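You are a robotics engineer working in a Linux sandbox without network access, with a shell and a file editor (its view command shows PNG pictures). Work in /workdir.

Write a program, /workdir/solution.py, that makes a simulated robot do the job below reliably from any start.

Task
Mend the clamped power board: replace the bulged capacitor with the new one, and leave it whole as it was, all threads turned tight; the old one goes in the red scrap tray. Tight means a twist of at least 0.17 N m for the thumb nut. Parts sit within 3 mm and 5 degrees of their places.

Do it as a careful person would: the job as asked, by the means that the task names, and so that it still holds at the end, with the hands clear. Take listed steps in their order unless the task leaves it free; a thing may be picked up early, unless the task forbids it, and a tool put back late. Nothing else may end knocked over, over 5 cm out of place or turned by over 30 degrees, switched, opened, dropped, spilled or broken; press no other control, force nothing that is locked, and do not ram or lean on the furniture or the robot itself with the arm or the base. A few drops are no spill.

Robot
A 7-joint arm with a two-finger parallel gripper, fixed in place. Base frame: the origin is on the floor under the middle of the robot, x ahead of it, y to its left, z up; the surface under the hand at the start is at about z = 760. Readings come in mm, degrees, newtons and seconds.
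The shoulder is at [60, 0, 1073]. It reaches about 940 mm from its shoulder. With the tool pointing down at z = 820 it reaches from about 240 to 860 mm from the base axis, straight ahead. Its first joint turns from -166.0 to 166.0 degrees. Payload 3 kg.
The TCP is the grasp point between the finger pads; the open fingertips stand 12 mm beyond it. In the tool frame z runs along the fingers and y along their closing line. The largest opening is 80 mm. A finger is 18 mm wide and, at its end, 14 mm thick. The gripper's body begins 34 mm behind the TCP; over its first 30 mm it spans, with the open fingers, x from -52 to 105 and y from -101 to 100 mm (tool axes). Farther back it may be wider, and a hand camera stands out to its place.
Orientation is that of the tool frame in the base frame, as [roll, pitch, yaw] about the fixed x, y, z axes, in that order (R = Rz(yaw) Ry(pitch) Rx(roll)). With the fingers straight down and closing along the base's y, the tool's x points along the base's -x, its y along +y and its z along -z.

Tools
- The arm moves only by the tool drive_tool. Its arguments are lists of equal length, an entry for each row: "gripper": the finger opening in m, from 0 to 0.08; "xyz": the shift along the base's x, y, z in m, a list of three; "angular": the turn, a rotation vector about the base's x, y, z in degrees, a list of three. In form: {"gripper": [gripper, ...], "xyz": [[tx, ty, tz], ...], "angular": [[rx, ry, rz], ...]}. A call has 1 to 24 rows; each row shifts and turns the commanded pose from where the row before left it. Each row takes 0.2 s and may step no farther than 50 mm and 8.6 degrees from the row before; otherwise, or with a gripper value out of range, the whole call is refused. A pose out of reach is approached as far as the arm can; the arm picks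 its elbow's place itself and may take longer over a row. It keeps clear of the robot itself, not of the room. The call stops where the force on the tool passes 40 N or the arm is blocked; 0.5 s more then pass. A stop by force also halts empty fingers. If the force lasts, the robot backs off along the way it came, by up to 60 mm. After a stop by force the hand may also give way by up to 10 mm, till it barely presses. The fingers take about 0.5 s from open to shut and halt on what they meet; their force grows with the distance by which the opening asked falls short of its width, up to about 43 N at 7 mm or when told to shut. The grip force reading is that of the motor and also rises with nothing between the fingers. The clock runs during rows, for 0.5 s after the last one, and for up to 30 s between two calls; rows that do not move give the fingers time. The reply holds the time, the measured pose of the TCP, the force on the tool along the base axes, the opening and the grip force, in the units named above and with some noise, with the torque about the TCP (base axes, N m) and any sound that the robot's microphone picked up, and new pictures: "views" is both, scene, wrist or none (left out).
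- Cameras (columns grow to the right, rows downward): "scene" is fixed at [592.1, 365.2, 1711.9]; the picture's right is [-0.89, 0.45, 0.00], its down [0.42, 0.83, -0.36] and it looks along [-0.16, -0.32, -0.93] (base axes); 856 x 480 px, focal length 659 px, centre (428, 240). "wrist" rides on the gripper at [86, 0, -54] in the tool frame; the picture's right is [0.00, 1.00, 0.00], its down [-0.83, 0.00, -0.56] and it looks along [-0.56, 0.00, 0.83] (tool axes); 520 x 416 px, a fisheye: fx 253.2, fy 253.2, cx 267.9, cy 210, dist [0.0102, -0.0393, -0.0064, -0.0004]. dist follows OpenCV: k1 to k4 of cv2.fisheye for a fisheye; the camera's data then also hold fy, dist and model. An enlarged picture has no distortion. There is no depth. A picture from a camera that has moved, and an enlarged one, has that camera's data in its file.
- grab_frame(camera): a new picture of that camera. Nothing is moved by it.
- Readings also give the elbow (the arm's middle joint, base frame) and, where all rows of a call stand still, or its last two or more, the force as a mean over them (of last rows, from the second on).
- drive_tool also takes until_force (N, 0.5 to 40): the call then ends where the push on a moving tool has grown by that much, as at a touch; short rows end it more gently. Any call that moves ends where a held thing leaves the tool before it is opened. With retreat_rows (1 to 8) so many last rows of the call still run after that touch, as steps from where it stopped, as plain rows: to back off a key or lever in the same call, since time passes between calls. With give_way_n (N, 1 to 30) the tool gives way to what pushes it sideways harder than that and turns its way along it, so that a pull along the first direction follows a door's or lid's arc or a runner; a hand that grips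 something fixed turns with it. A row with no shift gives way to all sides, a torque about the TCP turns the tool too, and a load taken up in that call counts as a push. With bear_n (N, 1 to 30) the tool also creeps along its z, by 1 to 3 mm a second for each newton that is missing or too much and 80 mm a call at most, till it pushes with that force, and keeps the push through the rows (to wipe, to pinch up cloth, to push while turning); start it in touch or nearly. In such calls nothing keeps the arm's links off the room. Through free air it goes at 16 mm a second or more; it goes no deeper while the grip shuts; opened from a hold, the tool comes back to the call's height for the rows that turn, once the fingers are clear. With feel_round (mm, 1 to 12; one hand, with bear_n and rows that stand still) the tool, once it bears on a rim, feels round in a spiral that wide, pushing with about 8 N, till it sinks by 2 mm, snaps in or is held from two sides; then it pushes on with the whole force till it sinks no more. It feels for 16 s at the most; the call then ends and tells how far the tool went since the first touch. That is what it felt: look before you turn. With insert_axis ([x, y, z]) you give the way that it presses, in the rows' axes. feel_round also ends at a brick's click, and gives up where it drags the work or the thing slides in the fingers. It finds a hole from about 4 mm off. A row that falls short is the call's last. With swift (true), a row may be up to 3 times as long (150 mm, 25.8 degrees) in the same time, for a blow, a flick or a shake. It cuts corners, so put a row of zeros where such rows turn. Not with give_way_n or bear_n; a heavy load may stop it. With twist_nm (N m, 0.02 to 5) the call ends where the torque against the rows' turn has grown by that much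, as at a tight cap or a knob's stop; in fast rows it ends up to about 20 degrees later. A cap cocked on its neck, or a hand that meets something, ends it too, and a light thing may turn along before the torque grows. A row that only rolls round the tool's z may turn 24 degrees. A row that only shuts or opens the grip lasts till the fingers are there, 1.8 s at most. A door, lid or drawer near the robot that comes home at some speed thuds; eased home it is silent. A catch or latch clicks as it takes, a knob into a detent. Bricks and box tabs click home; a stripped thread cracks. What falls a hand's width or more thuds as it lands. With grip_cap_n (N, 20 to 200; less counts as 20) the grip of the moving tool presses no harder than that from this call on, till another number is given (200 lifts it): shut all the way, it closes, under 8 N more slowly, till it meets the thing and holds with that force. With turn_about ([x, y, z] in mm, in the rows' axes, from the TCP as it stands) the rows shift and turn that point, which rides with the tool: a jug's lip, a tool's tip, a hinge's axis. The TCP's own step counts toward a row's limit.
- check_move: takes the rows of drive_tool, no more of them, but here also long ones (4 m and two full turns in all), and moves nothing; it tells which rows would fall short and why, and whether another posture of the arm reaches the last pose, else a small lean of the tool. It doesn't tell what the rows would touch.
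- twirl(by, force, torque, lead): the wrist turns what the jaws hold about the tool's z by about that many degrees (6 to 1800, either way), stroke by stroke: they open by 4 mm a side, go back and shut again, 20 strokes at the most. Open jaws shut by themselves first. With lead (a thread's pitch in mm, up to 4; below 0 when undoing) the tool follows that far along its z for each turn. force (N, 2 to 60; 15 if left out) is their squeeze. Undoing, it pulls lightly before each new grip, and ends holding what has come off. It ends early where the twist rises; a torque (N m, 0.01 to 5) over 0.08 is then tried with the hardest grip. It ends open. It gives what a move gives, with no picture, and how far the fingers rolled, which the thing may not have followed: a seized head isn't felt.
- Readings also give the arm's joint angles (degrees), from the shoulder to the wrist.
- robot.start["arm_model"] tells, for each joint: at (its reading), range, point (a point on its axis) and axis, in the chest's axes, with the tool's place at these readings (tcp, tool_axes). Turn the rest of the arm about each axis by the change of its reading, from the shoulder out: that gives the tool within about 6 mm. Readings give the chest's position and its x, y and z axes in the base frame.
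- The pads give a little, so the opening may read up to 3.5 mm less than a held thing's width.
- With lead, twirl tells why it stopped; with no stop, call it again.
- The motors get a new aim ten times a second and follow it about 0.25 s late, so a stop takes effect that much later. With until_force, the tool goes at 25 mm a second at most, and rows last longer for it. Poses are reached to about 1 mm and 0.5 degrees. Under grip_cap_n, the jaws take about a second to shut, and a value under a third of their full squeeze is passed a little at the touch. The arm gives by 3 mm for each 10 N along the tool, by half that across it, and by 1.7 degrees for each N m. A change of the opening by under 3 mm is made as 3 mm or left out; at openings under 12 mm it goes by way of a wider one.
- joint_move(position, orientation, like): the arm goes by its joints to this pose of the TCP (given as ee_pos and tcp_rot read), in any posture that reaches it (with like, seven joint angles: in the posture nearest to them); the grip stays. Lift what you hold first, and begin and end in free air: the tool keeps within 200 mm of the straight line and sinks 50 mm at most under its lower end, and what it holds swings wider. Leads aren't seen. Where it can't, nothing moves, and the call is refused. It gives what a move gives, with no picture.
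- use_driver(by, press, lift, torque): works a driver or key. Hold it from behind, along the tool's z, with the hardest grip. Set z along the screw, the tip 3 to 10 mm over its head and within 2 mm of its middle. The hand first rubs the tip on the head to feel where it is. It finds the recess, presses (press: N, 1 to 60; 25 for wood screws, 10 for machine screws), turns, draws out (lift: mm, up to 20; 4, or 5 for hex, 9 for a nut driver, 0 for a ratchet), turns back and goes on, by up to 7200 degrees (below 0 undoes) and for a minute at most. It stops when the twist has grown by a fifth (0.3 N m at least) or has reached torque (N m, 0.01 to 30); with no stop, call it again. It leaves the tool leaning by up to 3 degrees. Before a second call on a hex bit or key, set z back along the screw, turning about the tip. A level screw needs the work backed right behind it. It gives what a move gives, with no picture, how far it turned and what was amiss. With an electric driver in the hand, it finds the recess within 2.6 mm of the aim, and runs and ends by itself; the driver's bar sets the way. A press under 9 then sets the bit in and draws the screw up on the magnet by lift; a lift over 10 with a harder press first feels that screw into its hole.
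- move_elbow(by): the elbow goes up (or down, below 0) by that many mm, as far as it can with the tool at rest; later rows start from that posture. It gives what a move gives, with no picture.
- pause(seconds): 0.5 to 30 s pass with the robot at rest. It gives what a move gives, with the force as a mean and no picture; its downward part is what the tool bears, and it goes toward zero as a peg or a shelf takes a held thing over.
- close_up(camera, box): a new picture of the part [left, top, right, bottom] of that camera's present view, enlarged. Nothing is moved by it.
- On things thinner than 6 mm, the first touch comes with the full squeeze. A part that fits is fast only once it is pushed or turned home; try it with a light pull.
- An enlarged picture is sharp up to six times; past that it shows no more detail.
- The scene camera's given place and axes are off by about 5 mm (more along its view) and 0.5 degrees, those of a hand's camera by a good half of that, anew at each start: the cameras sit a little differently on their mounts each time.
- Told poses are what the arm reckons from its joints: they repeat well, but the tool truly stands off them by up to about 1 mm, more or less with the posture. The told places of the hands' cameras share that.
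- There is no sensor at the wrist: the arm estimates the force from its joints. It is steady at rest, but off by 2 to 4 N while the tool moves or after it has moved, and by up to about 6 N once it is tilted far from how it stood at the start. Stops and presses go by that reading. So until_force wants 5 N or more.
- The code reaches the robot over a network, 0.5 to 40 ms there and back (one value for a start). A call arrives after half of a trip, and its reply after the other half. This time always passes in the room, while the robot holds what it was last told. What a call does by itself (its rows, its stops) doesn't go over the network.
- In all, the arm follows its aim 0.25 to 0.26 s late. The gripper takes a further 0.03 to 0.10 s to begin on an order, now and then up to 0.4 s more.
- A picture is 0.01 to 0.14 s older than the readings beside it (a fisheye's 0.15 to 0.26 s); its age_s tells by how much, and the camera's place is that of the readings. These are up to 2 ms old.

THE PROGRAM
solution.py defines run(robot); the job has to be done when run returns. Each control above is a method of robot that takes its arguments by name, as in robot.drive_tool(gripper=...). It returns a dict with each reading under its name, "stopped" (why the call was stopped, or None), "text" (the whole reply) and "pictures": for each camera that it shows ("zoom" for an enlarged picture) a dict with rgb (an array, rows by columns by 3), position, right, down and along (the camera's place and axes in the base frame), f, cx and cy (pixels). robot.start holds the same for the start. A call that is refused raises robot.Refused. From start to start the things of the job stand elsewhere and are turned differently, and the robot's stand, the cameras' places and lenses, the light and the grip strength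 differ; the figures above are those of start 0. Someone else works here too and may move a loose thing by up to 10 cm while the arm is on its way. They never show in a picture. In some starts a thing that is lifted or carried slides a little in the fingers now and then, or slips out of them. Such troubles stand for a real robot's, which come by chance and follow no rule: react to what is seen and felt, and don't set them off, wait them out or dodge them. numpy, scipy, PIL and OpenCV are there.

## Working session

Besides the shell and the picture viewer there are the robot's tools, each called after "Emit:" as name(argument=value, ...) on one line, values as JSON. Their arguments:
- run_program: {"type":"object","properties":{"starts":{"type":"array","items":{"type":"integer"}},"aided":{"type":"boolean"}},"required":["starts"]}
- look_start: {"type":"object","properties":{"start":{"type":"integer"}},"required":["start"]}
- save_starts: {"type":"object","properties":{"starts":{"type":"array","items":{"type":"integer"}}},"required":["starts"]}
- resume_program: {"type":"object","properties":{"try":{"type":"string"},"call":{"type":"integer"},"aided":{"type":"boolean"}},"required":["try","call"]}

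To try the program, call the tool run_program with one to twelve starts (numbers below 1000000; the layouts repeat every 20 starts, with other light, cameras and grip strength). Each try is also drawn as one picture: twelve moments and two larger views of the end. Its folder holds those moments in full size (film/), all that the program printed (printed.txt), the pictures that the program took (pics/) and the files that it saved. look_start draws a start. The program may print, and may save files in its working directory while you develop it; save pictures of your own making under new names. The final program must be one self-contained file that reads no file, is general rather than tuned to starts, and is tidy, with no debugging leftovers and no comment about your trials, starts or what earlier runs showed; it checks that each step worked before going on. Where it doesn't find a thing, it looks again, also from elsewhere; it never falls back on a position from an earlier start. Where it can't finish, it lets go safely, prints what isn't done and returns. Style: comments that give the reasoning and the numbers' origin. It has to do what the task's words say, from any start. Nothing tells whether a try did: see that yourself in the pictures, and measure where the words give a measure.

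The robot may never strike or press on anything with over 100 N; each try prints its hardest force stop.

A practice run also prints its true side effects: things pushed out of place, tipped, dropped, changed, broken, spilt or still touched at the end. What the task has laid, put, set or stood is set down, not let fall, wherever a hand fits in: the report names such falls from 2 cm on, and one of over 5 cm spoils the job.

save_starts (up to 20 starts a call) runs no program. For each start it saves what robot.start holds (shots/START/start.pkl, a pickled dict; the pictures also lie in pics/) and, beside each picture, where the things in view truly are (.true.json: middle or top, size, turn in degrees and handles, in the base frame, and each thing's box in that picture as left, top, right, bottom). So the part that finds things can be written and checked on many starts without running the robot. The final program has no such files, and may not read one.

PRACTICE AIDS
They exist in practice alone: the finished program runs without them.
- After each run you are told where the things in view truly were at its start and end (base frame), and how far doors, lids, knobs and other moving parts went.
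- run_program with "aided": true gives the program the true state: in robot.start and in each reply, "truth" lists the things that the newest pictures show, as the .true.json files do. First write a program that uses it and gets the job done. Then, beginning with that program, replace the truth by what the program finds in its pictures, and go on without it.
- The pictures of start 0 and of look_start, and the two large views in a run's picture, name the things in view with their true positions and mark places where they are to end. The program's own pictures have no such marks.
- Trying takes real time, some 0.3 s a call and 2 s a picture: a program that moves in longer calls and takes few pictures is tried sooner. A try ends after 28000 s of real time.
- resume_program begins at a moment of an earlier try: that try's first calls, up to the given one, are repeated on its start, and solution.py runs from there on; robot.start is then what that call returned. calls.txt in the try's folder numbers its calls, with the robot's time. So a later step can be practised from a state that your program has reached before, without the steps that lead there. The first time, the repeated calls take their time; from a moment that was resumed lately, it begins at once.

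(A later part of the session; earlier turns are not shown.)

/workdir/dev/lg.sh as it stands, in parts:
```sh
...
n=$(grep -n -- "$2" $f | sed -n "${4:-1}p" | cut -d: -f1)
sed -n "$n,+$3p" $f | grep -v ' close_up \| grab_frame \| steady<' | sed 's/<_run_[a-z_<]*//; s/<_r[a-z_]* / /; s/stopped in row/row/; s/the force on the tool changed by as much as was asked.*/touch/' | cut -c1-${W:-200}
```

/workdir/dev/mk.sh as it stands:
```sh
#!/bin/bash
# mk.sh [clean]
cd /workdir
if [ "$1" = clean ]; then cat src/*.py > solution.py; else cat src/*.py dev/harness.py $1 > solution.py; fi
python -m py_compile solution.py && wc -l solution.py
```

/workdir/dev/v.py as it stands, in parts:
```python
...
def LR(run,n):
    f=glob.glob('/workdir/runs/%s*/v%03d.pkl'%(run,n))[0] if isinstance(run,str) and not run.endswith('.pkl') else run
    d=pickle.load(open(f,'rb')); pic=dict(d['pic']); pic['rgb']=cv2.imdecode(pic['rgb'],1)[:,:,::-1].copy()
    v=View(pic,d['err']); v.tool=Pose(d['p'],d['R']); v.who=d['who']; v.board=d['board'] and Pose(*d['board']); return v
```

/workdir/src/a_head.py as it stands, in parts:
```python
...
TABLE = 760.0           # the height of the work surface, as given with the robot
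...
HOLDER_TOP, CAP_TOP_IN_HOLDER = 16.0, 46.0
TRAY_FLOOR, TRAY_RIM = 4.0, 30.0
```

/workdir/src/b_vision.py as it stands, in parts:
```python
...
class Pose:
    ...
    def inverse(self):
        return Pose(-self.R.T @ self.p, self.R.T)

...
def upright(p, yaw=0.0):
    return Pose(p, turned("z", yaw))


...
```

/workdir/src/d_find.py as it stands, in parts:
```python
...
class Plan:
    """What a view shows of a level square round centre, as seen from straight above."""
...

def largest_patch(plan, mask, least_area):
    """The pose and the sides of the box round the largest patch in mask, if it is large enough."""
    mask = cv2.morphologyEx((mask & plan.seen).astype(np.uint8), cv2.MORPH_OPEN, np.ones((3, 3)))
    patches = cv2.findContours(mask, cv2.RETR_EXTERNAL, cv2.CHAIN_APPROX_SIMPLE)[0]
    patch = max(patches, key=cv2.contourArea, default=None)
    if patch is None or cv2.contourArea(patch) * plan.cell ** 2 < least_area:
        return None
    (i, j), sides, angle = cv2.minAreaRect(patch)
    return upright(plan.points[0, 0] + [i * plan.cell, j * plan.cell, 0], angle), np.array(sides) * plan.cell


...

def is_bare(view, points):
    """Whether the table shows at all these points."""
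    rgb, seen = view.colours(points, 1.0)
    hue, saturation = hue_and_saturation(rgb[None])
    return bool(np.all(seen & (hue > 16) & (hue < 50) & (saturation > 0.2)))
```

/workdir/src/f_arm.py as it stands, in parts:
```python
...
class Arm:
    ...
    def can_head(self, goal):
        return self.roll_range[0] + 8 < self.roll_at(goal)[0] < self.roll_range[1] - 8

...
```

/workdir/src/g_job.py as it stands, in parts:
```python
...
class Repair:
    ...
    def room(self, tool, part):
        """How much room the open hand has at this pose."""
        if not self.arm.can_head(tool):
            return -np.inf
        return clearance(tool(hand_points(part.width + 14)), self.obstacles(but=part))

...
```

View /workdir/dev/t.png

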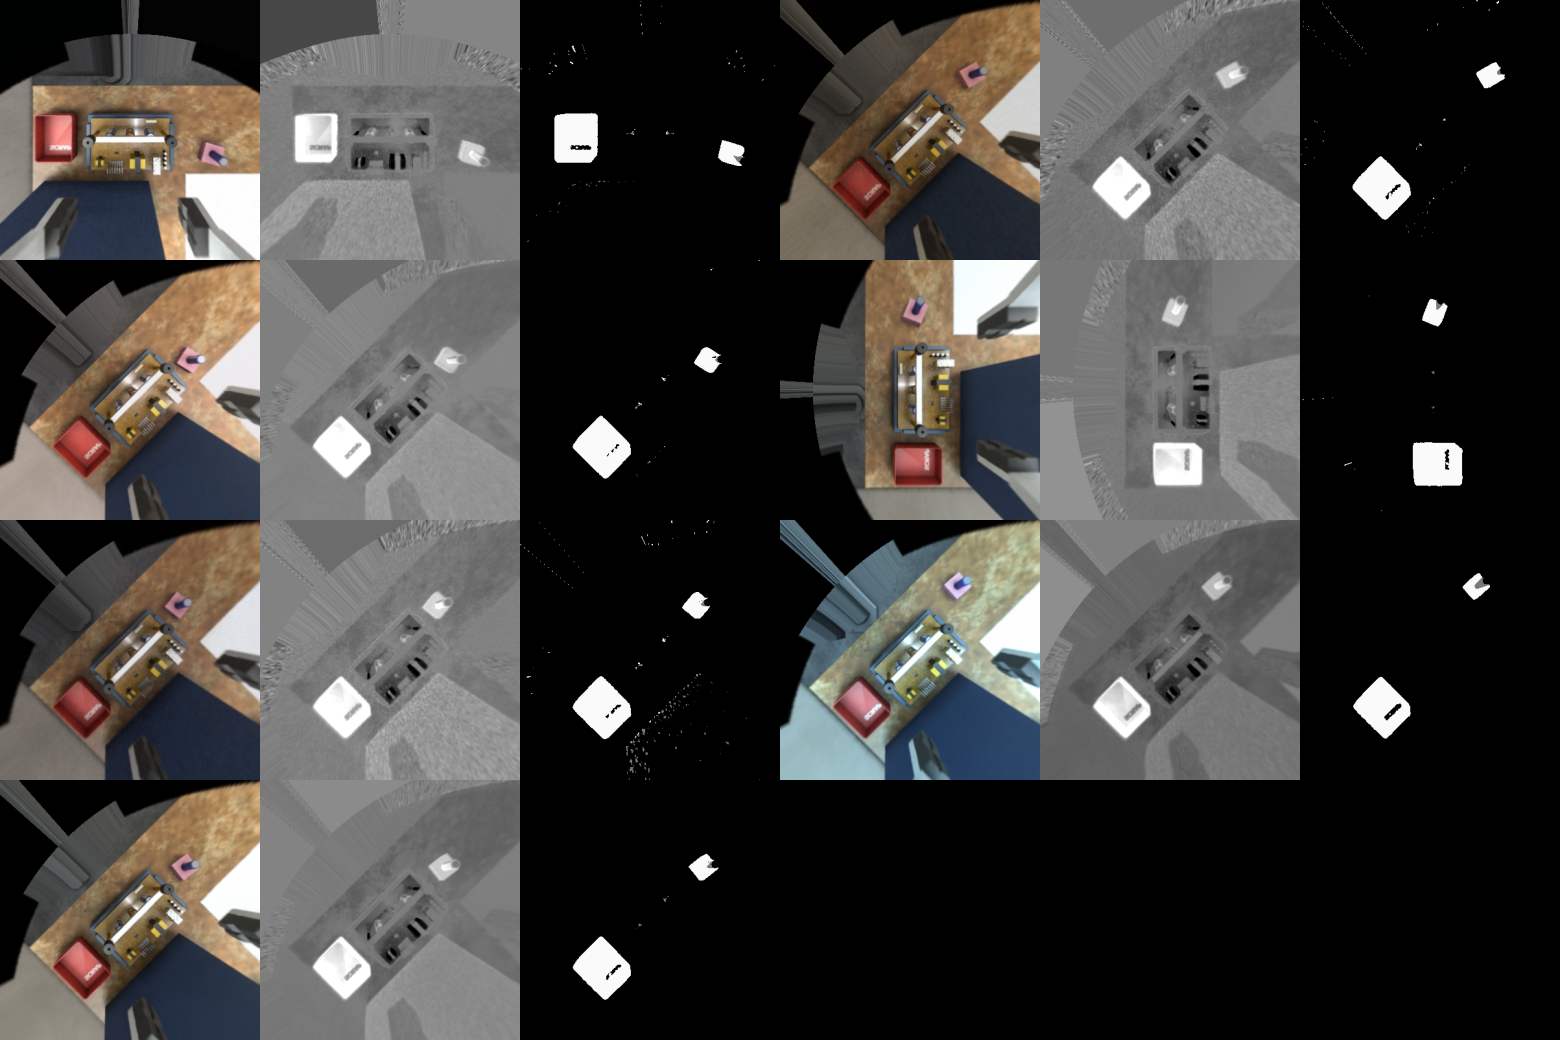

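```bash
cd /workdir && python - <<'E'
p='src/d_find.py'; s=open(p).read()
i=s.index('def largest_patch'); j=s.index('def is_bare')
s=s[:i]+'''def patches(plan, mask):
    """The pose and the sides of the box round each patch in mask."""
    mask = cv2.morphologyEx((mask & plan.seen).astype(np.uint8), cv2.MORPH_OPEN, np.ones((3, 3)))
    for patch in cv2.findContours(mask, cv2.RETR_EXTERNAL, cv2.CHAIN_APPROX_SIMPLE)[0]:
        (i, j), sides, angle = cv2.minAreaRect(patch)
        yield upright(plan.points[0, 0] + [i * plan.cell, j * plan.cell, 0], angle), np.array(sides) * plan.cell


def find_reddish(view, centre, height, size):
    """The pose and the sides of the red or pink box of about this size that is nearest to centre.
    In both colours green is low against red and blue together, be the light warm or cool."""
    plan = Plan(view, centre, 400, 2, TABLE + height)
    red, green, blue = np.moveaxis(np.log(plan.rgb + 10), 2, 0)
    found = [(pose, sides) for pose, sides in patches(plan, (red + blue - 2 * green > 0.18) & (red > green))
             if np.abs(np.sort(sides) / size - 1).max() < 0.3]
    return min(found, key=lambda f: np.linalg.norm((f[0].p - centre)[:2]), default=None)


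def find_tray(view, centre):
    return find_reddish(view, centre, 0.7 * TRAY_RIM, (115, 140))


def find_holder(view, centre, tray):
    return find_reddish(view, centre, HOLDER_TOP, (60, 66))


'''+s[j:]
open(p,'w').write(s)
p='src/g_job.py'; s=open(p).read()
s=s.replace("if not self.arm.can_head(tool):\n            return -np.inf","if not self.arm.can_head(tool) or np.hypot(*tool.p[:2]) < 340:\n            return -np.inf")
open(p,'w').write(s)
E
cat > dev/t10.py <<'E'
exec(open('/workdir/dev/v.py').read())
for d in sorted(glob.glob('runs/01[67]*')):
    for f in sorted(glob.glob(d+'/v*.pkl')):
        w=pickle.load(open(f,'rb'))['who']
        if 'overview' in w or w.startswith('look<locate_new') or w.startswith('look<scrap'):
            v=LR(f,0); o=[]
            for r in (find_tray(v,v.board.p),find_holder(v,v.board.p,None)):
                o.append(r and (v.board.inverse()(r[0].p)[:2].round(),np.sort(r[1]).round()))
            print(f[5:],w[:20],o)
E
python dev/t10.py | sed 's/array//g'; dev/mk.sh
```

```text
016_start1/v004.pkl look<overview<survey [(([-238.,   16.]), ([132., 148.])), (([236.,  66.]), ([65., 73.]))]
016_start1/v030.pkl look<overview<survey [(([-223.,   23.]), ([130., 150.])), (([251.,  72.]), ([66., 75.]))]
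016_start1/v135.pkl look<scrap_old<_run_ [(([-225.,   24.]), ([114., 148.])), None]
016_start1/v145.pkl look<locate_new<fit_ [None, (([256.,  73.]), ([61., 65.]))]
017_start2/v005.pkl look<overview<survey [(([-223.,   42.]), ([133., 153.])), (([254.,  25.]), ([61., 76.]))]
017_start2/v031.pkl look<overview<survey [(([-226.,   22.]), ([133., 151.])), (([252.,  14.]), ([61., 75.]))]
017_start2/v117.pkl look<scrap_old [(([-223.,   22.]), ([116., 148.])), None]
017_start2/v127.pkl look<locate_new<fit_ [None, (([259.,  14.]), ([61., 64.]))]
017_start3/v005.pkl look<overview<survey [(([-234.,   24.]), ([136., 153.])), (([187.,  60.]), ([65., 70.]))]
017_start3/v031.pkl look<overview<survey [(([-223.,   21.]), ([132., 150.])), (([193.,  63.]), ([66., 70.]))]
017_start3/v120.pkl look<scrap_old [(([-223.,   22.]), ([116., 148.])), None]
017_start3/v130.pkl look<locate_new<fit_ [None, (([196.,  65.]), ([62., 64.]))]
017_start4/v004.pkl look<overview<survey [(([-226.,   19.]), ([130., 150.])), (([238.,  27.]), ([62., 74.]))]
017_start4/v030.pkl look<overview<survey [(([-225.,   22.]), ([130., 148.])), (([238.,  15.]), ([61., 74.]))]
017_start5/v004.pkl look<overview<survey [(([-226.,   36.]), ([134., 153.])), (([197.,  13.]), ([68., 71.]))]
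017_start5/v030.pkl look<overview<survey [(([-226.,   22.]), ([134., 151.])), (([199.,   6.]), ([67., 71.]))]
017_start5/v115.pkl look<scrap_old [(([-225.,   22.]), ([116., 150.])), None]
017_start5/v125.pkl look<locate_new<fit_ [None, (([203.,   6.]), ([63., 66.]))]
017_start6/v005.pkl look<overview<survey [(([-224.,   27.]), ([127., 146.])), (([232., -38.]), ([59., 68.]))]
017_start6/v031.pkl look<overview<survey [(([-224.,   21.]), ([129., 147.])), (([239., -37.]), ([60., 69.]))]
017_start6/v034.pkl look<overview<views_ [(([-226.,   22.]), ([115., 148.])), (([234., -37.]), ([59., 75.]))]
017_start6/v037.pkl look<overview<views_ [(([-222.,   21.]), ([144., 147.])), (([244., -37.]), ([60., 62.]))]
017_start7/v005.pkl look<overview<survey [(([-234.,   30.]), ([134., 153.])), (([207.,  23.]), ([64., 71.]))]
017_start7/v031.pkl look<overview<survey [(([-225.,   23.]), ([133., 150.])), (([210.,  24.]), ([64., 71.]))]
017_start7/v118.pkl look<scrap_old [(([-225.,   24.]), ([116., 148.])), None]
017_start7/v128.pkl look<locate_new<fit_ [None, (([215.,  23.]), ([61., 64.]))]
1107 solution.py
```

Emit:
run_program(starts=[2,4,6,7,8,9,10,11,12,13,14,15], aided=true)

```text
start 2: the program ran to its end; ended at 589 s after 197 calls; force stops 0; side effects: none; picture: runs/018_start2/film.png
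truly, at the start (base frame, mm): hold-down bar middle [587.0, 205.0, 830.0], turned -45.0 degrees; new capacitor middle [781.0, 34.0, 785.0], turned -30.0 degrees; thumb nut middle [520.0, 272.0, 841.0], turned -45.0 degrees; thumb nut middle [653.0, 139.0, 841.0], turned -45.0 degrees; bulged capacitor middle [587.0, 205.0, 806.0], turned -45.0 degrees; scrap top [442.0, 378.0, 764.0], turned -45.0 degrees; capacitor holder middle [781.0, 34.0, 768.0], turned -30.0 degrees; red scrap tray middle [442.0, 378.0, 775.0], turned -45.0 degrees
truly, at the end (base frame, mm): hold-down bar middle [587.0, 205.0, 830.0], turned -45.0 degrees; new capacitor middle [587.0, 205.0, 806.0], turned -45.0 degrees; thumb nut middle [518.0, 148.0, 767.0], turned 103.0 degrees; thumb nut middle [579.0, 93.0, 774.0], turned 40.0 degrees; bulged capacitor middle [431.0, 398.0, 776.0], turned -135.0 degrees; scrap top [442.0, 378.0, 764.0], turned -45.0 degrees; capacitor holder middle [782.0, 34.0, 768.0], turned -30.0 degrees; red scrap tray middle [442.0, 378.0, 775.0], turned -45.0 degrees; small parts cabinet middle [682.0, 456.0, 884.0], turned 135.0 degrees
Stopped: the thumb nut slipped out of the fingers. Not done: tighten the first nut; tighten the second nut.

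start 4: the program ran to its end; ended at 489 s after 101 calls; force stops 1, the hardest at 40 N; side effects: none; picture: runs/018_start4/film.png
truly, at the start (base frame, mm): hold-down bar middle [410.0, -170.0, 830.0], turned -90.0 degrees; new capacitor middle [428.0, -414.0, 785.0], turned -68.0 degrees; thumb nut middle [410.0, -76.0, 841.0], turned -90.0 degrees; thumb nut middle [410.0, -264.0, 841.0], turned -90.0 degrees; bulged capacitor middle [410.0, -170.0, 806.0], turned -90.0 degrees; scrap top [430.0, 55.0, 764.0], turned -90.0 degrees; capacitor holder middle [428.0, -414.0, 768.0], turned -68.0 degrees
truly, at the end (base frame, mm): hold-down bar middle [301.0, -336.0, 764.0], turned -90.0 degrees; new capacitor middle [428.0, -414.0, 785.0], turned -68.0 degrees; thumb nut middle [317.0, -131.0, 767.0], turned -92.0 degrees; thumb nut middle [316.0, -180.0, 767.0], turned -91.0 degrees; bulged capacitor middle [410.0, -170.0, 806.0], turned -90.0 degrees; scrap top [430.0, 55.0, 764.0], turned -90.0 degrees; capacitor holder middle [428.0, -414.0, 768.0], turned -68.0 degrees; red scrap tray middle [430.0, 55.0, 775.0], turned -90.0 degrees
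Stopped: the arm was stopped: stopped in row 2: the force on the tool passed its limit at 40 N (the readings are from after the stop); the commanded pose is now the measured one. Not done: lift off the bar; put the bulged capacitor in the tray; fit the new capacitor; put the bar back; tighten the first nut; tighten the second nut.

start 6: the program ran to its end; ended at 42 s after 35 calls; force stops 0; side effects: none; picture: runs/018_start6/film.png
truly, at the start (base frame, mm): hold-down bar middle [410.0, 240.0, 830.0], turned -45.0 degrees; new capacitor middle [559.0, 41.0, 785.0], turned -41.0 degrees; thumb nut middle [344.0, 307.0, 841.0], turned -45.0 degrees; thumb nut middle [477.0, 174.0, 841.0], turned -45.0 degrees; bulged capacitor middle [410.0, 240.0, 806.0], turned -45.0 degrees; scrap top [265.0, 414.0, 764.0], turned -45.0 degrees; capacitor holder middle [559.0, 41.0, 768.0], turned -41.0 degrees
truly, at the end (base frame, mm): hold-down bar middle [410.0, 240.0, 830.0], turned -45.0 degrees; new capacitor middle [559.0, 41.0, 785.0], turned -41.0 degrees; thumb nut middle [344.0, 307.0, 841.0], turned -45.0 degrees; thumb nut middle [477.0, 174.0, 841.0], turned -45.0 degrees; bulged capacitor middle [410.0, 240.0, 806.0], turned -45.0 degrees; scrap top [265.0, 414.0, 764.0], turned -45.0 degrees; red scrap tray middle [265.0, 414.0, 775.0], turned -45.0 degrees; small parts cabinet middle [506.0, 491.0, 884.0], turned 135.0 degrees; capacitor holder middle [559.0, 41.0, 768.0], turned -41.0 degrees
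Stopped: there is no free place for the bar. Not done: find the board; take off the first nut; take off the second nut; lift off the bar; put the bulged capacitor in the tray; fit the new capacitor; put the bar back; tighten the first nut; tighten the second nut.

start 7: the program ran to its end; ended at 482 s after 112 calls; force stops 0; side effects: rc worn was dropped, not set down; picture: runs/018_start7/film.png
truly, at the start (base frame, mm): hold-down bar middle [516.0, 276.0, 830.0], turned -45.0 degrees; new capacitor middle [686.0, 142.0, 785.0], turned -38.0 degrees; thumb nut middle [450.0, 342.0, 841.0], turned -45.0 degrees; thumb nut middle [583.0, 209.0, 841.0], turned -45.0 degrees; bulged capacitor middle [516.0, 276.0, 806.0], turned -45.0 degrees; scrap top [371.0, 449.0, 764.0], turned -45.0 degrees; capacitor holder middle [686.0, 142.0, 768.0], turned -38.0 degrees
truly, at the end (base frame, mm): hold-down bar middle [321.0, 318.0, 764.0], turned -45.0 degrees; new capacitor middle [686.0, 142.0, 785.0], turned -38.0 degrees; thumb nut middle [444.0, 217.0, 767.0], turned 134.0 degrees; thumb nut middle [516.0, 146.0, 767.0], turned 135.0 degrees; bulged capacitor middle [517.0, 277.0, 833.0], turned -47.0 degrees; capacitor holder middle [686.0, 142.0, 768.0], turned -38.0 degrees; small parts cabinet middle [612.0, 527.0, 884.0], turned 135.0 degrees; red scrap tray middle [371.0, 449.0, 775.0], turned -45.0 degrees
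Stopped: the bulged capacitor slipped out of the fingers. Not done: put the bulged capacitor in the tray; fit the new capacitor; put the bar back; tighten the first nut; tighten the second nut.

start 8: the program ran to its end; ended at 987 s after 265 calls; force stops 0; side effects: none; picture: runs/018_start8/film.png
truly, at the start (base frame, mm): hold-down bar middle [510.0, -170.0, 830.0], turned -90.0 degrees; new capacitor middle [438.0, -371.0, 785.0], turned -83.0 degrees; thumb nut middle [510.0, -76.0, 841.0], turned -90.0 degrees; thumb nut middle [510.0, -264.0, 841.0], turned -90.0 degrees; bulged capacitor middle [510.0, -170.0, 806.0], turned -90.0 degrees; scrap top [530.0, 55.0, 764.0], turned -90.0 degrees; red scrap tray middle [530.0, 55.0, 775.0], turned -90.0 degrees
truly, at the end (base frame, mm): hold-down bar middle [509.0, -169.0, 830.0], turned -90.0 degrees; new capacitor middle [510.0, -170.0, 806.0], turned -90.0 degrees; thumb nut middle [510.0, -76.0, 841.0], turned 63.0 degrees; thumb nut middle [510.0, -264.0, 841.0], turned 65.0 degrees; bulged capacitor middle [536.0, 77.0, 776.0], turned -180.0 degrees; scrap top [530.0, 55.0, 764.0], turned -90.0 degrees; red scrap tray middle [530.0, 55.0, 775.0], turned -90.0 degrees; small parts cabinet middle [755.0, -60.0, 884.0], turned 90.0 degrees; capacitor holder middle [438.0, -371.0, 768.0], turned -83.0 degrees
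The board is mended.

start 9: the program ran to its end; ended at 983 s after 266 calls; force stops 0; side effects: none; picture: runs/018_start9/film.png
truly, at the start (base frame, mm): hold-down bar middle [552.0, 170.0, 830.0], turned -45.0 degrees; new capacitor middle [757.0, 26.0, 785.0], turned -67.0 degrees; thumb nut middle [485.0, 236.0, 841.0], turned -45.0 degrees; thumb nut middle [618.0, 103.0, 841.0], turned -45.0 degrees; bulged capacitor middle [552.0, 170.0, 806.0], turned -45.0 degrees; scrap top [407.0, 343.0, 764.0], turned -45.0 degrees; red scrap tray middle [407.0, 343.0, 775.0], turned -45.0 degrees; small parts cabinet middle [647.0, 421.0, 884.0], turned 135.0 degrees
truly, at the end (base frame, mm): hold-down bar middle [552.0, 170.0, 830.0], turned -45.0 degrees; new capacitor middle [551.0, 170.0, 806.0], turned -45.0 degrees; thumb nut middle [485.0, 236.0, 841.0], turned 109.0 degrees; thumb nut middle [618.0, 103.0, 841.0], turned 92.0 degrees; bulged capacitor middle [389.0, 358.0, 776.0], turned -135.0 degrees; scrap top [407.0, 343.0, 764.0], turned -45.0 degrees; red scrap tray middle [407.0, 343.0, 775.0], turned -45.0 degrees; small parts cabinet middle [647.0, 421.0, 884.0], turned 135.0 degrees; capacitor holder middle [757.0, 26.0, 768.0], turned -67.0 degrees
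The board is mended.

start 10: the program ran to its end; ended at 519 s after 144 calls; force stops 0; side effects: none; picture: runs/018_start10/film.png
truly, at the start (base frame, mm): hold-down bar middle [552.0, 240.0, 830.0], turned -45.0 degrees; new capacitor middle [773.0, 139.0, 785.0], turned -37.0 degrees; thumb nut middle [485.0, 307.0, 841.0], turned -45.0 degrees; thumb nut middle [618.0, 174.0, 841.0], turned -45.0 degrees; bulged capacitor middle [552.0, 240.0, 806.0], turned -45.0 degrees; scrap top [407.0, 414.0, 764.0], turned -45.0 degrees
truly, at the end (base frame, mm): hold-down bar middle [604.0, 58.0, 764.0], turned -45.0 degrees; new capacitor middle [750.0, 68.0, 783.0], turned 6.0 degrees; thumb nut middle [423.0, 238.0, 767.0], turned 132.0 degrees; thumb nut middle [494.0, 168.0, 767.0], turned 134.0 degrees; bulged capacitor middle [395.0, 435.0, 776.0], turned -135.0 degrees; scrap top [407.0, 414.0, 764.0], turned -45.0 degrees; capacitor holder middle [772.0, 143.0, 768.0], turned -38.0 degrees; small parts cabinet middle [647.0, 491.0, 884.0], turned 135.0 degrees; steel screw dish middle [962.0, 523.0, 772.0], turned 135.0 degrees
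Stopped: the new capacitor slipped out of the fingers. Not done: fit the new capacitor; put the bar back; tighten the first nut; tighten the second nut.

start 11: the program ran to its end; ended at 42 s after 34 calls; force stops 0; side effects: none; picture: runs/018_start11/film.png
truly, at the start (base frame, mm): hold-down bar middle [410.0, -220.0, 830.0], turned -90.0 degrees; new capacitor middle [369.0, -445.0, 785.0], turned -67.0 degrees; thumb nut middle [410.0, -126.0, 841.0], turned -90.0 degrees; thumb nut middle [410.0, -314.0, 841.0], turned -90.0 degrees; bulged capacitor middle [410.0, -220.0, 806.0], turned -90.0 degrees; scrap top [430.0, 5.0, 764.0], turned -90.0 degrees; red scrap tray middle [430.0, 5.0, 775.0], turned -90.0 degrees; small parts cabinet middle [655.0, -110.0, 884.0], turned 90.0 degrees
truly, at the end (base frame, mm): hold-down bar middle [410.0, -220.0, 830.0], turned -90.0 degrees; new capacitor middle [369.0, -445.0, 785.0], turned -67.0 degrees; thumb nut middle [410.0, -126.0, 841.0], turned -90.0 degrees; thumb nut middle [410.0, -314.0, 841.0], turned -90.0 degrees; bulged capacitor middle [410.0, -220.0, 806.0], turned -90.0 degrees; scrap top [430.0, 5.0, 764.0], turned -90.0 degrees; red scrap tray middle [430.0, 5.0, 775.0], turned -90.0 degrees; capacitor holder middle [369.0, -445.0, 768.0], turned -67.0 degrees; small parts cabinet middle [655.0, -110.0, 884.0], turned 90.0 degrees
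Stopped: there is no free place for the bar. Not done: find the board; take off the first nut; take off the second nut; lift off the bar; put the bulged capacitor in the tray; fit the new capacitor; put the bar back; tighten the first nut; tighten the second nut.

start 12: the program ran to its end; ended at 566 s after 171 calls; force stops 0; side effects: none; picture: runs/018_start12/film.png
truly, at the start (base frame, mm): hold-down bar middle [481.0, 240.0, 830.0], turned -45.0 degrees; new capacitor middle [686.0, 154.0, 785.0], turned -43.0 degrees; thumb nut middle [414.0, 307.0, 841.0], turned -45.0 degrees; thumb nut middle [547.0, 174.0, 841.0], turned -45.0 degrees; bulged capacitor middle [481.0, 240.0, 806.0], turned -45.0 degrees; scrap top [336.0, 414.0, 764.0], turned -45.0 degrees; capacitor holder middle [686.0, 154.0, 768.0], turned -43.0 degrees
truly, at the end (base frame, mm): hold-down bar middle [596.0, -21.0, 764.0], turned -45.0 degrees; new capacitor middle [481.0, 240.0, 806.0], turned -45.0 degrees; thumb nut middle [353.0, 241.0, 767.0], turned -48.0 degrees; thumb nut middle [424.0, 168.0, 767.0], turned 135.0 degrees; bulged capacitor middle [327.0, 427.0, 776.0], turned -133.0 degrees; scrap top [336.0, 414.0, 764.0], turned -45.0 degrees; capacitor holder middle [686.0, 154.0, 768.0], turned -43.0 degrees; red scrap tray middle [336.0, 414.0, 775.0], turned -45.0 degrees; small parts cabinet middle [576.0, 491.0, 884.0], turned 135.0 degrees
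Stopped: the fingers landed on something at the bar. Not done: put the bar back; tighten the first nut; tighten the second nut.

start 13: the program ran to its end; ended at 1058 s after 271 calls; force stops 0; side effects: none; picture: runs/018_start13/film.png
truly, at the start (base frame, mm): hold-down bar middle [516.0, 64.0, 830.0], turned -45.0 degrees; new capacitor middle [716.0, -56.0, 785.0], turned -66.0 degrees; thumb nut middle [450.0, 130.0, 841.0], turned -45.0 degrees; thumb nut middle [583.0, -3.0, 841.0], turned -45.0 degrees; bulged capacitor middle [516.0, 64.0, 806.0], turned -45.0 degrees; scrap top [371.0, 237.0, 764.0], turned -45.0 degrees; small drawer marked FEET middle [617.0, 320.0, 967.0], slid to 0.0 (shut 0.0, open 110.0); small drawer marked SALVAGE middle [538.0, 399.0, 967.0], slid to 0.0 (shut 0.0, open 110.0); small drawer marked RESISTORS middle [696.0, 241.0, 967.0], slid to 0.0 (shut 0.0, open 110.0); red scrap tray middle [371.0, 237.0, 775.0], turned -45.0 degrees; small parts cabinet middle [612.0, 315.0, 884.0], turned 135.0 degrees
truly, at the end (base frame, mm): hold-down bar middle [516.0, 64.0, 830.0], turned -45.0 degrees; new capacitor middle [516.0, 64.0, 806.0], turned -45.0 degrees; thumb nut middle [450.0, 130.0, 841.0], turned -81.0 degrees; thumb nut middle [583.0, -3.0, 841.0], turned 104.0 degrees; bulged capacitor middle [359.0, 255.0, 776.0], turned -135.0 degrees; scrap top [371.0, 237.0, 764.0], turned -45.0 degrees; small drawer marked FEET middle [617.0, 320.0, 967.0], slid to 0.0 (shut 0.0, open 110.0); red scrap tray middle [371.0, 237.0, 775.0], turned -45.0 degrees; small drawer marked RESISTORS middle [696.0, 241.0, 967.0], slid to 0.0 (shut 0.0, open 110.0); small parts cabinet middle [612.0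, 315.0, 884.0], turned 135.0 degrees; small drawer marked SALVAGE middle [538.0, 399.0, 967.0], slid to 0.0 (shut 0.0, open 110.0); capacitor holder middle [715.0, -56.0, 768.0], turned -66.0 degrees
truly, parts that move: small drawer marked FEET slides from 0 (shut) to 110 (open) mm: 0 at the start, 0 to 0 on the way, 0 at the end; small drawer marked SALVAGE slides from 0 (shut) to 110 (open) mm: 0 at the start, 0 to 0 on the way, 0 at the end; small drawer marked RESISTORS slides from 0 (shut) to 110 (open) mm: 0 at the start, 0 to 0 on the way, 0 at the end
The board is mended.

start 14: the program ran to its end; ended at 573 s after 171 calls; force stops 0; side effects: none; picture: runs/018_start14/film.png
truly, at the start (base frame, mm): hold-down bar middle [410.0, -170.0, 830.0], turned -90.0 degrees; new capacitor middle [432.0, -356.0, 785.0], turned -103.0 degrees; thumb nut middle [410.0, -76.0, 841.0], turned -90.0 degrees; thumb nut middle [410.0, -264.0, 841.0], turned -90.0 degrees; bulged capacitor middle [410.0, -170.0, 806.0], turned -90.0 degrees; scrap top [430.0, 55.0, 764.0], turned -90.0 degrees; capacitor holder middle [432.0, -356.0, 768.0], turned -103.0 degrees
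truly, at the end (base frame, mm): hold-down bar middle [303.0, -335.0, 764.0], turned -90.0 degrees; new capacitor middle [410.0, -170.0, 806.0], turned -90.0 degrees; thumb nut middle [319.0, -120.0, 767.0], turned -131.0 degrees; thumb nut middle [318.0, -181.0, 767.0], turned -90.0 degrees; bulged capacitor middle [434.0, 86.0, 776.0], turned -180.0 degrees; scrap top [430.0, 55.0, 764.0], turned -90.0 degrees; capacitor holder middle [432.0, -356.0, 768.0], turned -103.0 degrees; red scrap tray middle [430.0, 55.0, 775.0], turned -90.0 degrees; small parts cabinet middle [655.0, -60.0, 884.0], turned 90.0 degrees
Stopped: the bar slipped out of the fingers. Not done: put the bar back; tighten the first nut; tighten the second nut.

start 15: the program ran to its end; ended at 472 s after 110 calls; force stops 0; side effects: none; picture: runs/018_start15/film.png
truly, at the start (base frame, mm): hold-down bar middle [552.0, 240.0, 830.0], turned -45.0 degrees; new capacitor middle [767.0, 145.0, 785.0], turned -32.0 degrees; thumb nut middle [485.0, 307.0, 841.0], turned -45.0 degrees; thumb nut middle [618.0, 174.0, 841.0], turned -45.0 degrees; bulged capacitor middle [552.0, 240.0, 806.0], turned -45.0 degrees; scrap top [407.0, 414.0, 764.0], turned -45.0 degrees; red scrap tray middle [407.0, 414.0, 775.0], turned -45.0 degrees; small parts cabinet middle [647.0, 491.0, 884.0], turned 135.0 degrees
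truly, at the end (base frame, mm): hold-down bar middle [605.0, 57.0, 764.0], turned -45.0 degrees; new capacitor middle [767.0, 145.0, 785.0], turned -32.0 degrees; thumb nut middle [423.0, 240.0, 767.0], turned 131.0 degrees; thumb nut middle [493.0, 170.0, 767.0], turned 130.0 degrees; bulged capacitor middle [527.0, 215.0, 802.0], turned -62.0 degrees; scrap top [407.0, 414.0, 764.0], turned -45.0 degrees; red scrap tray middle [407.0, 414.0, 775.0], turned -45.0 degrees; small parts cabinet middle [647.0, 491.0, 884.0], turned 135.0 degrees; capacitor holder middle [767.0, 145.0, 768.0], turned -32.0 degrees
Stopped: the bulged capacitor slipped out of the fingers. Not done: put the bulged capacitor in the tray; fit the new capacitor; put the bar back; tighten the first nut; tighten the second nut.
```

```bash
cd /workdir; for s in 2 7 10 14 15 12 4; do echo == $s; grep -v ' close_up \| grab_frame \| steady<' runs/018_start$s/log.txt | tail -14 | head -13 | sed 's/stopped in row/row/; s/the force on the tool changed by as much as was asked.*/touch/; s/; the commanded.*//' | cut -c1-190; done
```

```text
== 2
188 t576 go<travel<fit_nut (90.2 -90.8 140.1|-89.8 r0.0 p0.1) F [0.3, 1.6, -1.3] w 38.1 0.1 q7 -26.4  
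189 t578 go<travel<fit_nut (90.3 -90.5 58.2|-90.0 r-0.1 p-0.1) F [-0.2, 1.3, 0.7] w 38.1 0.0 q7 -18.7  
      FIT nut_shape (191,) (89.5 -90.1 14.2|168.9 r0.0 p0.0) d [-0.61 -0.15  0.23] hand [ -0.54  -0.97 -44.37] [-100.98    0.1     0.  ] 0.99 {'foot': 1.0, 'hole': 1.0, 'rim': 0.98}
192 t580 go<settle<grasp<fit_nut (90.1 -90.2 32.9|-90.1 r-0.0 p-0.1) F [1.2, 1.6, 0.5] w 38.1 0.0 q7 -16.6  
193 t582 go<settle<grasp<fit_nut (89.2 -90.3 31.9|-90.1 r-0.0 p-0.1) F [1.9, 1.7, -0.3] w 38.1 0.1 q7 -16.4  
194 t584 rise<lower_onto<grasp<fit_nut (89.2 -90.0 13.9|-90.0 r0.0 p-0.1) F [1.6, 0.4, -0.7] w 38.1 0.1 q7 -15.1  
195 t586 grip<shut_on<grasp<fit_nut (89.2 -90.0 13.9|-90.0 r0.0 p-0.1) F [2.1, 0.7, -0.4] w 23.0 44.3 q7 -15.1  
      TRUTH thumb nut(89 -90 7|176 t0)
196 t587 rise<fit_nut (88.9 -89.7 33.5|-90.0 r0.0 p-0.1) F [-0.7, 1.1, -0.3] w 23.0 43.9 q7 -16.7  
      TRUTH thumb nut(89 -90 27|176 t0)
197 t589 rise<travel<fit_nut (88.7 -89.8 140.4|-90.0 r0.0 p-0.1) F [-0.9, 1.2, 0.0] w 0.0 32.7 q7 -26.4  row 5: the held thing left the tool
      TRUTH thumb nut(76 -87 13|76 t89)
!!! TROUBLE Slipped the thumb nut slipped out of the fingers
== 7
104 t464 rise<release<set_down<remove_bar (-170.6 -107.0 43.1|-179.8 r0.3 p-0.1) F [-0.3, -0.3, -0.5] w 27.1 0.0 q7 105.4  
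105 t465 rise<travel<scrap_old (-170.9 -107.0 140.1|-179.8 r0.3 p-0.2) F [0.6, 0.8, 0.2] w 39.1 0.2 q7 92.8  
106 t470 go<travel<scrap_old (0.8 -1.5 140.1|-0.0 r-0.2 p0.1) F [0.2, 0.7, 0.6] w 39.1 0.1 q7 -99.4  
107 t471 go<travel<scrap_old (-0.3 -0.4 95.9|-0.3 r-0.2 p0.1) F [-0.1, 0.5, -0.3] w 39.1 0.0 q7 -96.5  
108 t472 go<settle<grasp<scrap_old (-0.3 0.0 84.2|0.2 r0.2 p-0.2) F [-0.2, -0.1, 0.1] w 39.1 0.0 q7 -96.0  
109 t476 rise<lower_onto<grasp<scrap_old (-0.3 0.2 55.4|0.2 r0.2 p-0.2) F [-0.1, -1.0, 1.3] w 39.1 0.1 q7 -94.3  
110 t477 grip<shut_on<grasp<scrap_old (-0.2 0.4 55.6|0.2 r0.2 p-0.2) F [-0.5, -1.4, 1.2] w 24.2 37.8 q7 -94.3  
      TRUTH bulged capacit(-1 1 46|-0 t1)
111 t480 rise<scrap_old (-0.2 0.0 75.7|0.2 r0.2 p-0.2) F [0.3, -0.2, -0.3] w 24.2 37.6 q7 -95.3 {'heard': 'pop'} 
      TRUTH bulged capacit(-0 0 66|-0 t1)
112 t482 rise<travel<scrap_old (-0.3 0.0 179.7|0.2 r0.2 p-0.2) F [0.6, -0.7, 0.0] w 10.8 0.1 q7 -100.9  
      TRUTH bulged capacit(-0 2 85|-2 t22)
!!! TROUBLE Slipped the bulged capacitor slipped out of the fingers
== 10
      FIT cap_shape (136,) (227.5 85.1 45.7|8.1 r0.0 p0.0) d [ 0.13 -0.1   0.07] hand [ -0.31  -0.29 -34.6 ] [0.31 0.1  0.1 ] 0.90 {'disc': 0.86, 'rim': 0.97, 'side': 0.85}
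137 t508 go<settle<grasp<fit_new (227.5 84.3 63.7|8.3 r0.1 p0.4) F [1.2, 0.5, 0.6] w 39.2 0.0 q7 -112.1  
138 t510 go<settle<grasp<fit_new (227.4 85.2 63.9|8.3 r-0.1 p-0.1) F [1.9, 1.3, 0.0] w 39.2 0.0 q7 -111.8  
139 t513 rise<lower_onto<grasp<fit_new (227.8 85.3 35.4|8.3 r-0.1 p-0.1) F [-0.2, 0.9, 0.0] w 39.2 0.1 q7 -111.1  
140 t514 grip<shut_on<grasp<fit_new (227.8 85.3 35.4|8.3 r-0.1 p-0.1) F [-0.2, 0.8, 0.0] w 24.1 34.9 q7 -111.1  
      TRUTH new capacitor(227 85 26|8 t0)
141 t516 rise<fit_new (227.2 85.3 60.4|8.3 r-0.1 p-0.1) F [0.6, 1.4, -0.2] w 24.1 34.6 q7 -111.4  
      TRUTH new capacitor(227 85 51|8 t0)
      FIT held_cap_shape (143,) (227.7 85.5 71.1|8.1 r0.2 p-0.0) d [ 0.62 -0.36  0.23] hand [ 0.43  0.08 10.53] [-0.24  0.07  0.28] 0.94 {'disc': 0.98, 'foot': 0.92, 'rim': 0.95, 'side': 0.8
144 t519 rise<travel<fit_new (227.3 85.3 139.6|8.2 r-0.1 p-0.1) F [0.7, 1.1, 0.2] w 0.0 25.0 q7 -113.0  row 4: the held thing left the tool
      TRUTH new capacitor(261 18 26|51 t136)
      TRUTH capacitor hold(224 87 8|7 t0)
!!! TROUBLE Slipped the new capacitor slipped out of the fingers
== 14
161 t560 go<travel<fit_bar (169.7 -107.0 140.1|0.1 r-0.2 p0.3) F [-1.4, 3.3, 0.4] w 27.1 0.1 q7 -181.3  
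162 t562 go<travel<fit_bar (168.9 -107.5 103.5|-0.5 r0.0 p-0.2) F [1.7, 1.2, 2.2] w 27.1 0.1 q7 -183.0  
      FIT bar_shape (164,) (167.1 -107.9 8.1|-0.2 r0.0 p0.0) d [ 0.22 -0.41  0.  ] hand [ -2.11  -0.75 -95.69] [ 0.2  0.2 -0.1] 0.92 {'end': 1.0, 'hole': 0.64, 'side': 1.0}
165 t565 go<settle<grasp<fit_bar (169.9 -107.2 25.4|-0.5 r0.1 p-0.2) F [-0.9, 1.6, 1.7] w 27.1 0.0 q7 -193.6  
166 t566 go<settle<grasp<fit_bar (170.6 -108.4 26.4|-0.5 r0.1 p-0.2) F [0.8, 1.0, 1.4] w 27.1 0.1 q7 -193.6  
167 t567 go<settle<grasp<fit_bar (170.3 -108.3 26.4|0.0 r-0.2 p0.2) F [1.5, 0.5, 1.1] w 27.1 0.1 q7 -193.6  
168 t569 rise<lower_onto<grasp<fit_bar (169.9 -107.8 12.8|0.0 r-0.2 p0.2) F [1.4, 1.3, 0.7] w 27.1 0.1 q7 -196.6  
169 t570 grip<shut_on<grasp<fit_bar (169.9 -107.8 12.6|0.0 r-0.2 p0.2) F [0.9, 1.2, 0.9] w 12.2 37.6 q7 -196.6  
170 t572 rise<fit_bar (170.2 -107.8 32.8|0.0 r-0.2 p0.2) F [0.0, 1.2, -1.8] w 12.2 38.3 q7 -194.4  
      TRUTH hold-down bar(166 -107 24|0 t0)
171 t573 rise<travel<fit_bar (169.5 -107.4 140.1|0.0 r-0.1 p0.1) F [-1.0, 1.5, -1.0] w 0.0 28.1 q7 -184.1  row 5: the held thing left the tool
      TRUTH hold-down bar(164 -107 4|0 t0)
!!! TROUBLE Slipped the bar slipped out of the fingers
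== 15
102 t458 rise<travel<scrap_old (169.8 -93.4 138.9|0.0 r0.1 p-0.0) F [2.3, 2.7, -1.4] w 39.2 0.1 q7 -109.7  
103 t460 go<travel<scrap_old (1.2 0.5 140.9|-0.1 r-0.0 p-0.1) F [0.9, 0.8, 0.2] w 39.2 0.1 q7 -88.0  
104 t461 go<travel<scrap_old (-1.2 -0.1 95.4|0.0 r0.1 p-0.0) F [1.0, 0.2, -0.1] w 39.2 0.0 q7 -83.9  
105 t462 go<settle<grasp<scrap_old (0.7 -0.3 84.6|0.0 r0.1 p-0.0) F [-1.6, 0.5, -0.5] w 39.2 0.1 q7 -83.1  
106 t463 go<settle<grasp<scrap_old (-0.1 0.3 83.6|0.0 r0.1 p-0.0) F [-1.2, 0.3, -1.7] w 39.2 0.1 q7 -83.0  
107 t467 rise<lower_onto<grasp<scrap_old (0.2 0.5 55.3|0.0 r0.1 p-0.0) F [-0.8, 2.4, -1.0] w 39.2 0.1 q7 -80.6  
108 t468 grip<shut_on<grasp<scrap_old (0.2 -0.2 55.4|0.0 r-0.1 p0.0) F [-1.1, 1.1, 1.4] w 24.2 41.0 q7 -80.7  
      TRUTH bulged capacit(1 0 46|0 t1)
109 t471 rise<scrap_old (0.1 -0.1 75.3|0.0 r0.1 p-0.0) F [0.2, 0.9, -0.2] w 24.2 40.9 q7 -82.4 {'heard': 'pop'} 
      TRUTH bulged capacit(1 0 66|0 t1)
110 t472 rise<travel<scrap_old (-0.3 0.2 150.2|0.1 r-0.1 p0.3) F [1.0, 0.3, -1.0] w 0.0 30.0 q7 -89.8  row 4: the held thing left the tool
      TRUTH bulged capacit(1 -36 42|-17 t90)
!!! TROUBLE Slipped the bulged capacitor slipped out of the fingers
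== 12
      FIT cap_shape (160,) (0.7 -0.1 66.3|-0.1 r0.0 p0.0) d [ 0.2  -0.36  0.26] hand [ -0.11   0.48 -18.36] [-0.07  0.4  -0.2 ] 0.91 {'disc': 0.82, 'rim': 1.0, 'side': 1.0}
161 t554 rise<travel<fit_bar (0.6 -1.7 139.6|0.0 r0.2 p-0.4) F [-1.2, 1.8, -0.6] w 27.0 0.0 q7 -76.9  
162 t556 go<travel<fit_bar (172.4 -90.5 139.9|0.2 r-0.0 p0.1) F [-1.3, 1.8, 1.4] w 27.0 0.2 q7 -98.4  
163 t556 go<travel<fit_bar (171.3 -90.0 102.3|0.1 r-0.2 p0.0) F [-0.1, 0.5, 0.7] w 27.0 0.0 q7 -94.9  
      FIT bar_shape (165,) (168.2 -90.9 7.8|-0.1 r0.0 p0.0) d [-0.36  0.27  0.  ] hand [ -2.99  -0.23 -94.71] [-0.15 -0.1   0.2 ] 0.98 {'end': 1.0, 'hole': 0.93, 'side': 1.0}
166 t560 go<settle<grasp<fit_bar (171.2 -90.9 25.9|-0.5 r-0.1 p-0.2) F [-1.2, 0.9, 0.9] w 27.0 0.1 q7 -85.8  
      TRUTH hold-down bar(266 -104 4|0 t0)
167 t561 go<settle<grasp<fit_bar (171.2 -90.9 26.0|0.0 r-0.1 p-0.2) F [-0.9, 1.1, 0.8] w 27.0 0.2 q7 -86.3  
168 t563 rise<lower_onto<grasp<fit_bar (171.0 -90.7 20.1|0.0 r-0.1 p-0.2) F [-0.9, 0.6, 2.5] w 27.3 0.0 q7 -85.8  row 6: touch
169 t564 rise<lower_onto<grasp<fit_bar (171.0 -90.7 20.1|0.0 r-0.1 p-0.2) F [-0.7, 0.4, 2.0] w 27.3 0.5 q7 -85.8  row 3: touch
170 t565 rise<lower_onto<grasp<fit_bar (171.0 -90.7 20.1|0.0 r-0.1 p-0.2) F [-0.8, 0.6, 1.5] w 27.3 0.2 q7 -85.8  row 3: touch
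171 t566 rise<grasp<fit_bar (171.3 -90.9 45.0|0.0 r-0.1 p-0.2) F [-1.4, 1.2, -0.8] w 27.0 0.1 q7 -88.6  
!!! TROUBLE Trouble the fingers landed on something at the bar
== 4
95 t478 rise<remove_bar (2.8 0.1 104.3|-0.1 r-0.3 p-0.2) F [-0.4, -1.1, -1.2] w 12.2 47.2 q7 -140.7  
      TRUTH hold-down bar(-0 -1 96|0 t0)
96 t479 rise<travel<set_down<remove_bar (2.5 0.8 139.8|-0.1 r-0.4 p-0.2) F [0.8, -0.4, -2.3] w 12.2 46.9 q7 -142.0  
      TRUTH hold-down bar(-0 0 131|0 t0)
97 t482 go<travel<set_down<remove_bar (169.9 -108.0 139.9|0.2 r0.2 p0.2) F [-1.1, -1.3, -0.8] w 12.2 47.2 q7 -157.2  
      TRUTH hold-down bar(167 -109 131|0 t1)
98 t484 go<travel<set_down<remove_bar (170.1 -108.3 28.5|0.2 r0.0 p-0.1) F [-0.8, -0.9, 0.0] w 12.2 46.6 q7 -111.2  
      TRUTH hold-down bar(166 -109 20|0 t0)
99 t486 rise<lower_onto<set_down<remove_bar (170.0 -108.3 12.6|0.2 r0.0 p-0.1) F [-0.5, -2.1, 2.1] w 12.2 46.7 q7 -107.8  row 10: touch
      TRUTH hold-down bar(166 -109 4|0 t0)
100 t488 grip<release<set_down<remove_bar (170.0 -108.3 12.6|0.2 r0.0 p-0.1) F [-0.2, -2.2, 0.8] w 17.0 0.1 q7 -107.8  
101 t489 grip<release<set_down<remove_bar (169.2 -107.9 13.1|0.2 r0.0 p-0.1) F [-1.3, -2.9, 1.5] w 27.0 0.0 q7 -107.7  row 2: the force on the tool passed its limit at 40 N (the readings are
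!!! TROUBLE Trouble the arm was stopped: row 2: the force on the tool passed its limit at 40 N (the readings are from after the stop)
```

View /workdir/runs/018_start4/film.png

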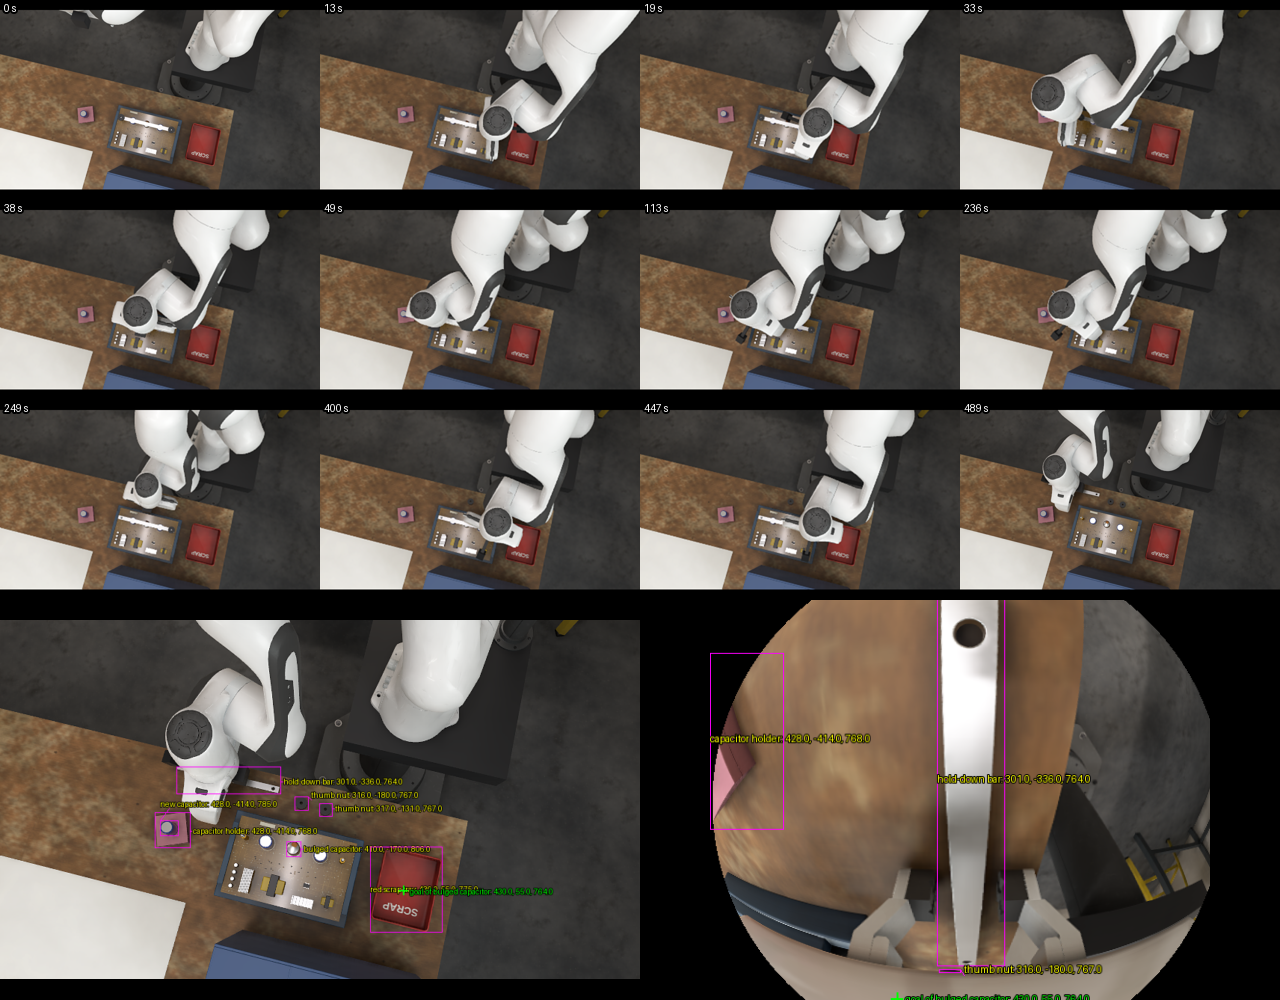

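```bash
cd /workdir && tail -8 runs/018_start4/calls.txt | cut -c1-400; grep -n "TRUTH hold\|TRUTH red\|TRUTH capacitor h" runs/018_start{8,9,13}/log.txt | awk -F: '{print $1,$3}' | uniq | cut -c1-90 | grep -v "hold-down" | head -20; python - <<'E'
import pickle
d=pickle.load(open('/workdir/shots/4/start.pkl','rb')); print(d['arm_model']); print({k:v for k,v in d.items() if k not in('pictures','arm_model','text')})
E
```

```text
94 476.1 s close_up
95 478.2 s drive_tool
96 479.1 s drive_tool
97 481.6 s drive_tool
98 483.9 s drive_tool
99 486.5 s drive_tool
100 487.6 s drive_tool
101 488.6 s drive_tool
runs/018_start8/log.txt       TRUTH capacitor hold(438 -371 768|-83 t0)
runs/018_start8/log.txt       TRUTH red scrap tray(530 55 775|-90 t0)
runs/018_start9/log.txt       TRUTH red scrap tray(407 343 775|-45 t0)
runs/018_start9/log.txt       TRUTH capacitor hold(757 26 768|-67 t0)
runs/018_start13/log.txt       TRUTH red scrap tray(371 237 775|-45 t0)
runs/018_start13/log.txt       TRUTH capacitor hold(716 -56 768|-66 t0)
runs/018_start13/log.txt       TRUTH capacitor hold(226 56 8|-21 t0)
{'at': [-67.14, -32.99, -1.7, 140.9, -0.97, 72.04, -68.24], 'range': [[-164.0, 164.0], [-99.0, 99.0], [-164.0, 164.0], [6.0, 174.0], [-164.0, 164.0], [-33.0, 179.0], [-209.0, 119.0]], 'point': [[60.0, 0.0, 0.0], [60.0, 0.0, 0.0], [-6.9, 158.6, 265.0], [17.8, 93.9, 309.9], [161.2, -269.6, 270.3], [161.2, -269.6, 270.3], [193.8, -351.4, 163.4]], 'axis': [[0.0, 0.0, 1.0], [0.9214, 0.3886, 0.0], [-0.2116, 0.5017, 0.8387], [0.9307, 0.3655, 0.0161], [0.3524, -0.8838, -0.3076], [0.9289, 0.3704, 0.0], [0.0003, -0.0007, -1.0]], 'slides': [False, False, False, False, False, False, False], 'tcp': [193.9, -351.5, 63.4], 'tool_axes': [[-1.0, 0.0004, -0.0003], [0.0004, 1.0, -0.0007], [0.0003, -0.0007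, -1.0]]}
{'stopped': None, 'time': 0.0, 'ee_pos': [193.8, -351.6, 1136.3], 'tcp_rot': [180.0, 0.0, -180.0], 'wrist_force': [0.0, 0.0, 0.0], 'torque': [0.0, 0.0, 0.0], 'width': 79.9, 'gripper_force': 0.1, 'joint angles': [-67.1, -33.0, -1.7, 140.9, -1.0, 72.0, -68.2], 'elbow': [17.9, 94.0, 1383.0], 'chest position': [0.1, -0.1, 1073.1], 'chest axes': [[1.0, 0.0, 0.0], [0.0, 1.0, 0.0], [0.0, 0.0, 1.0]]}
```

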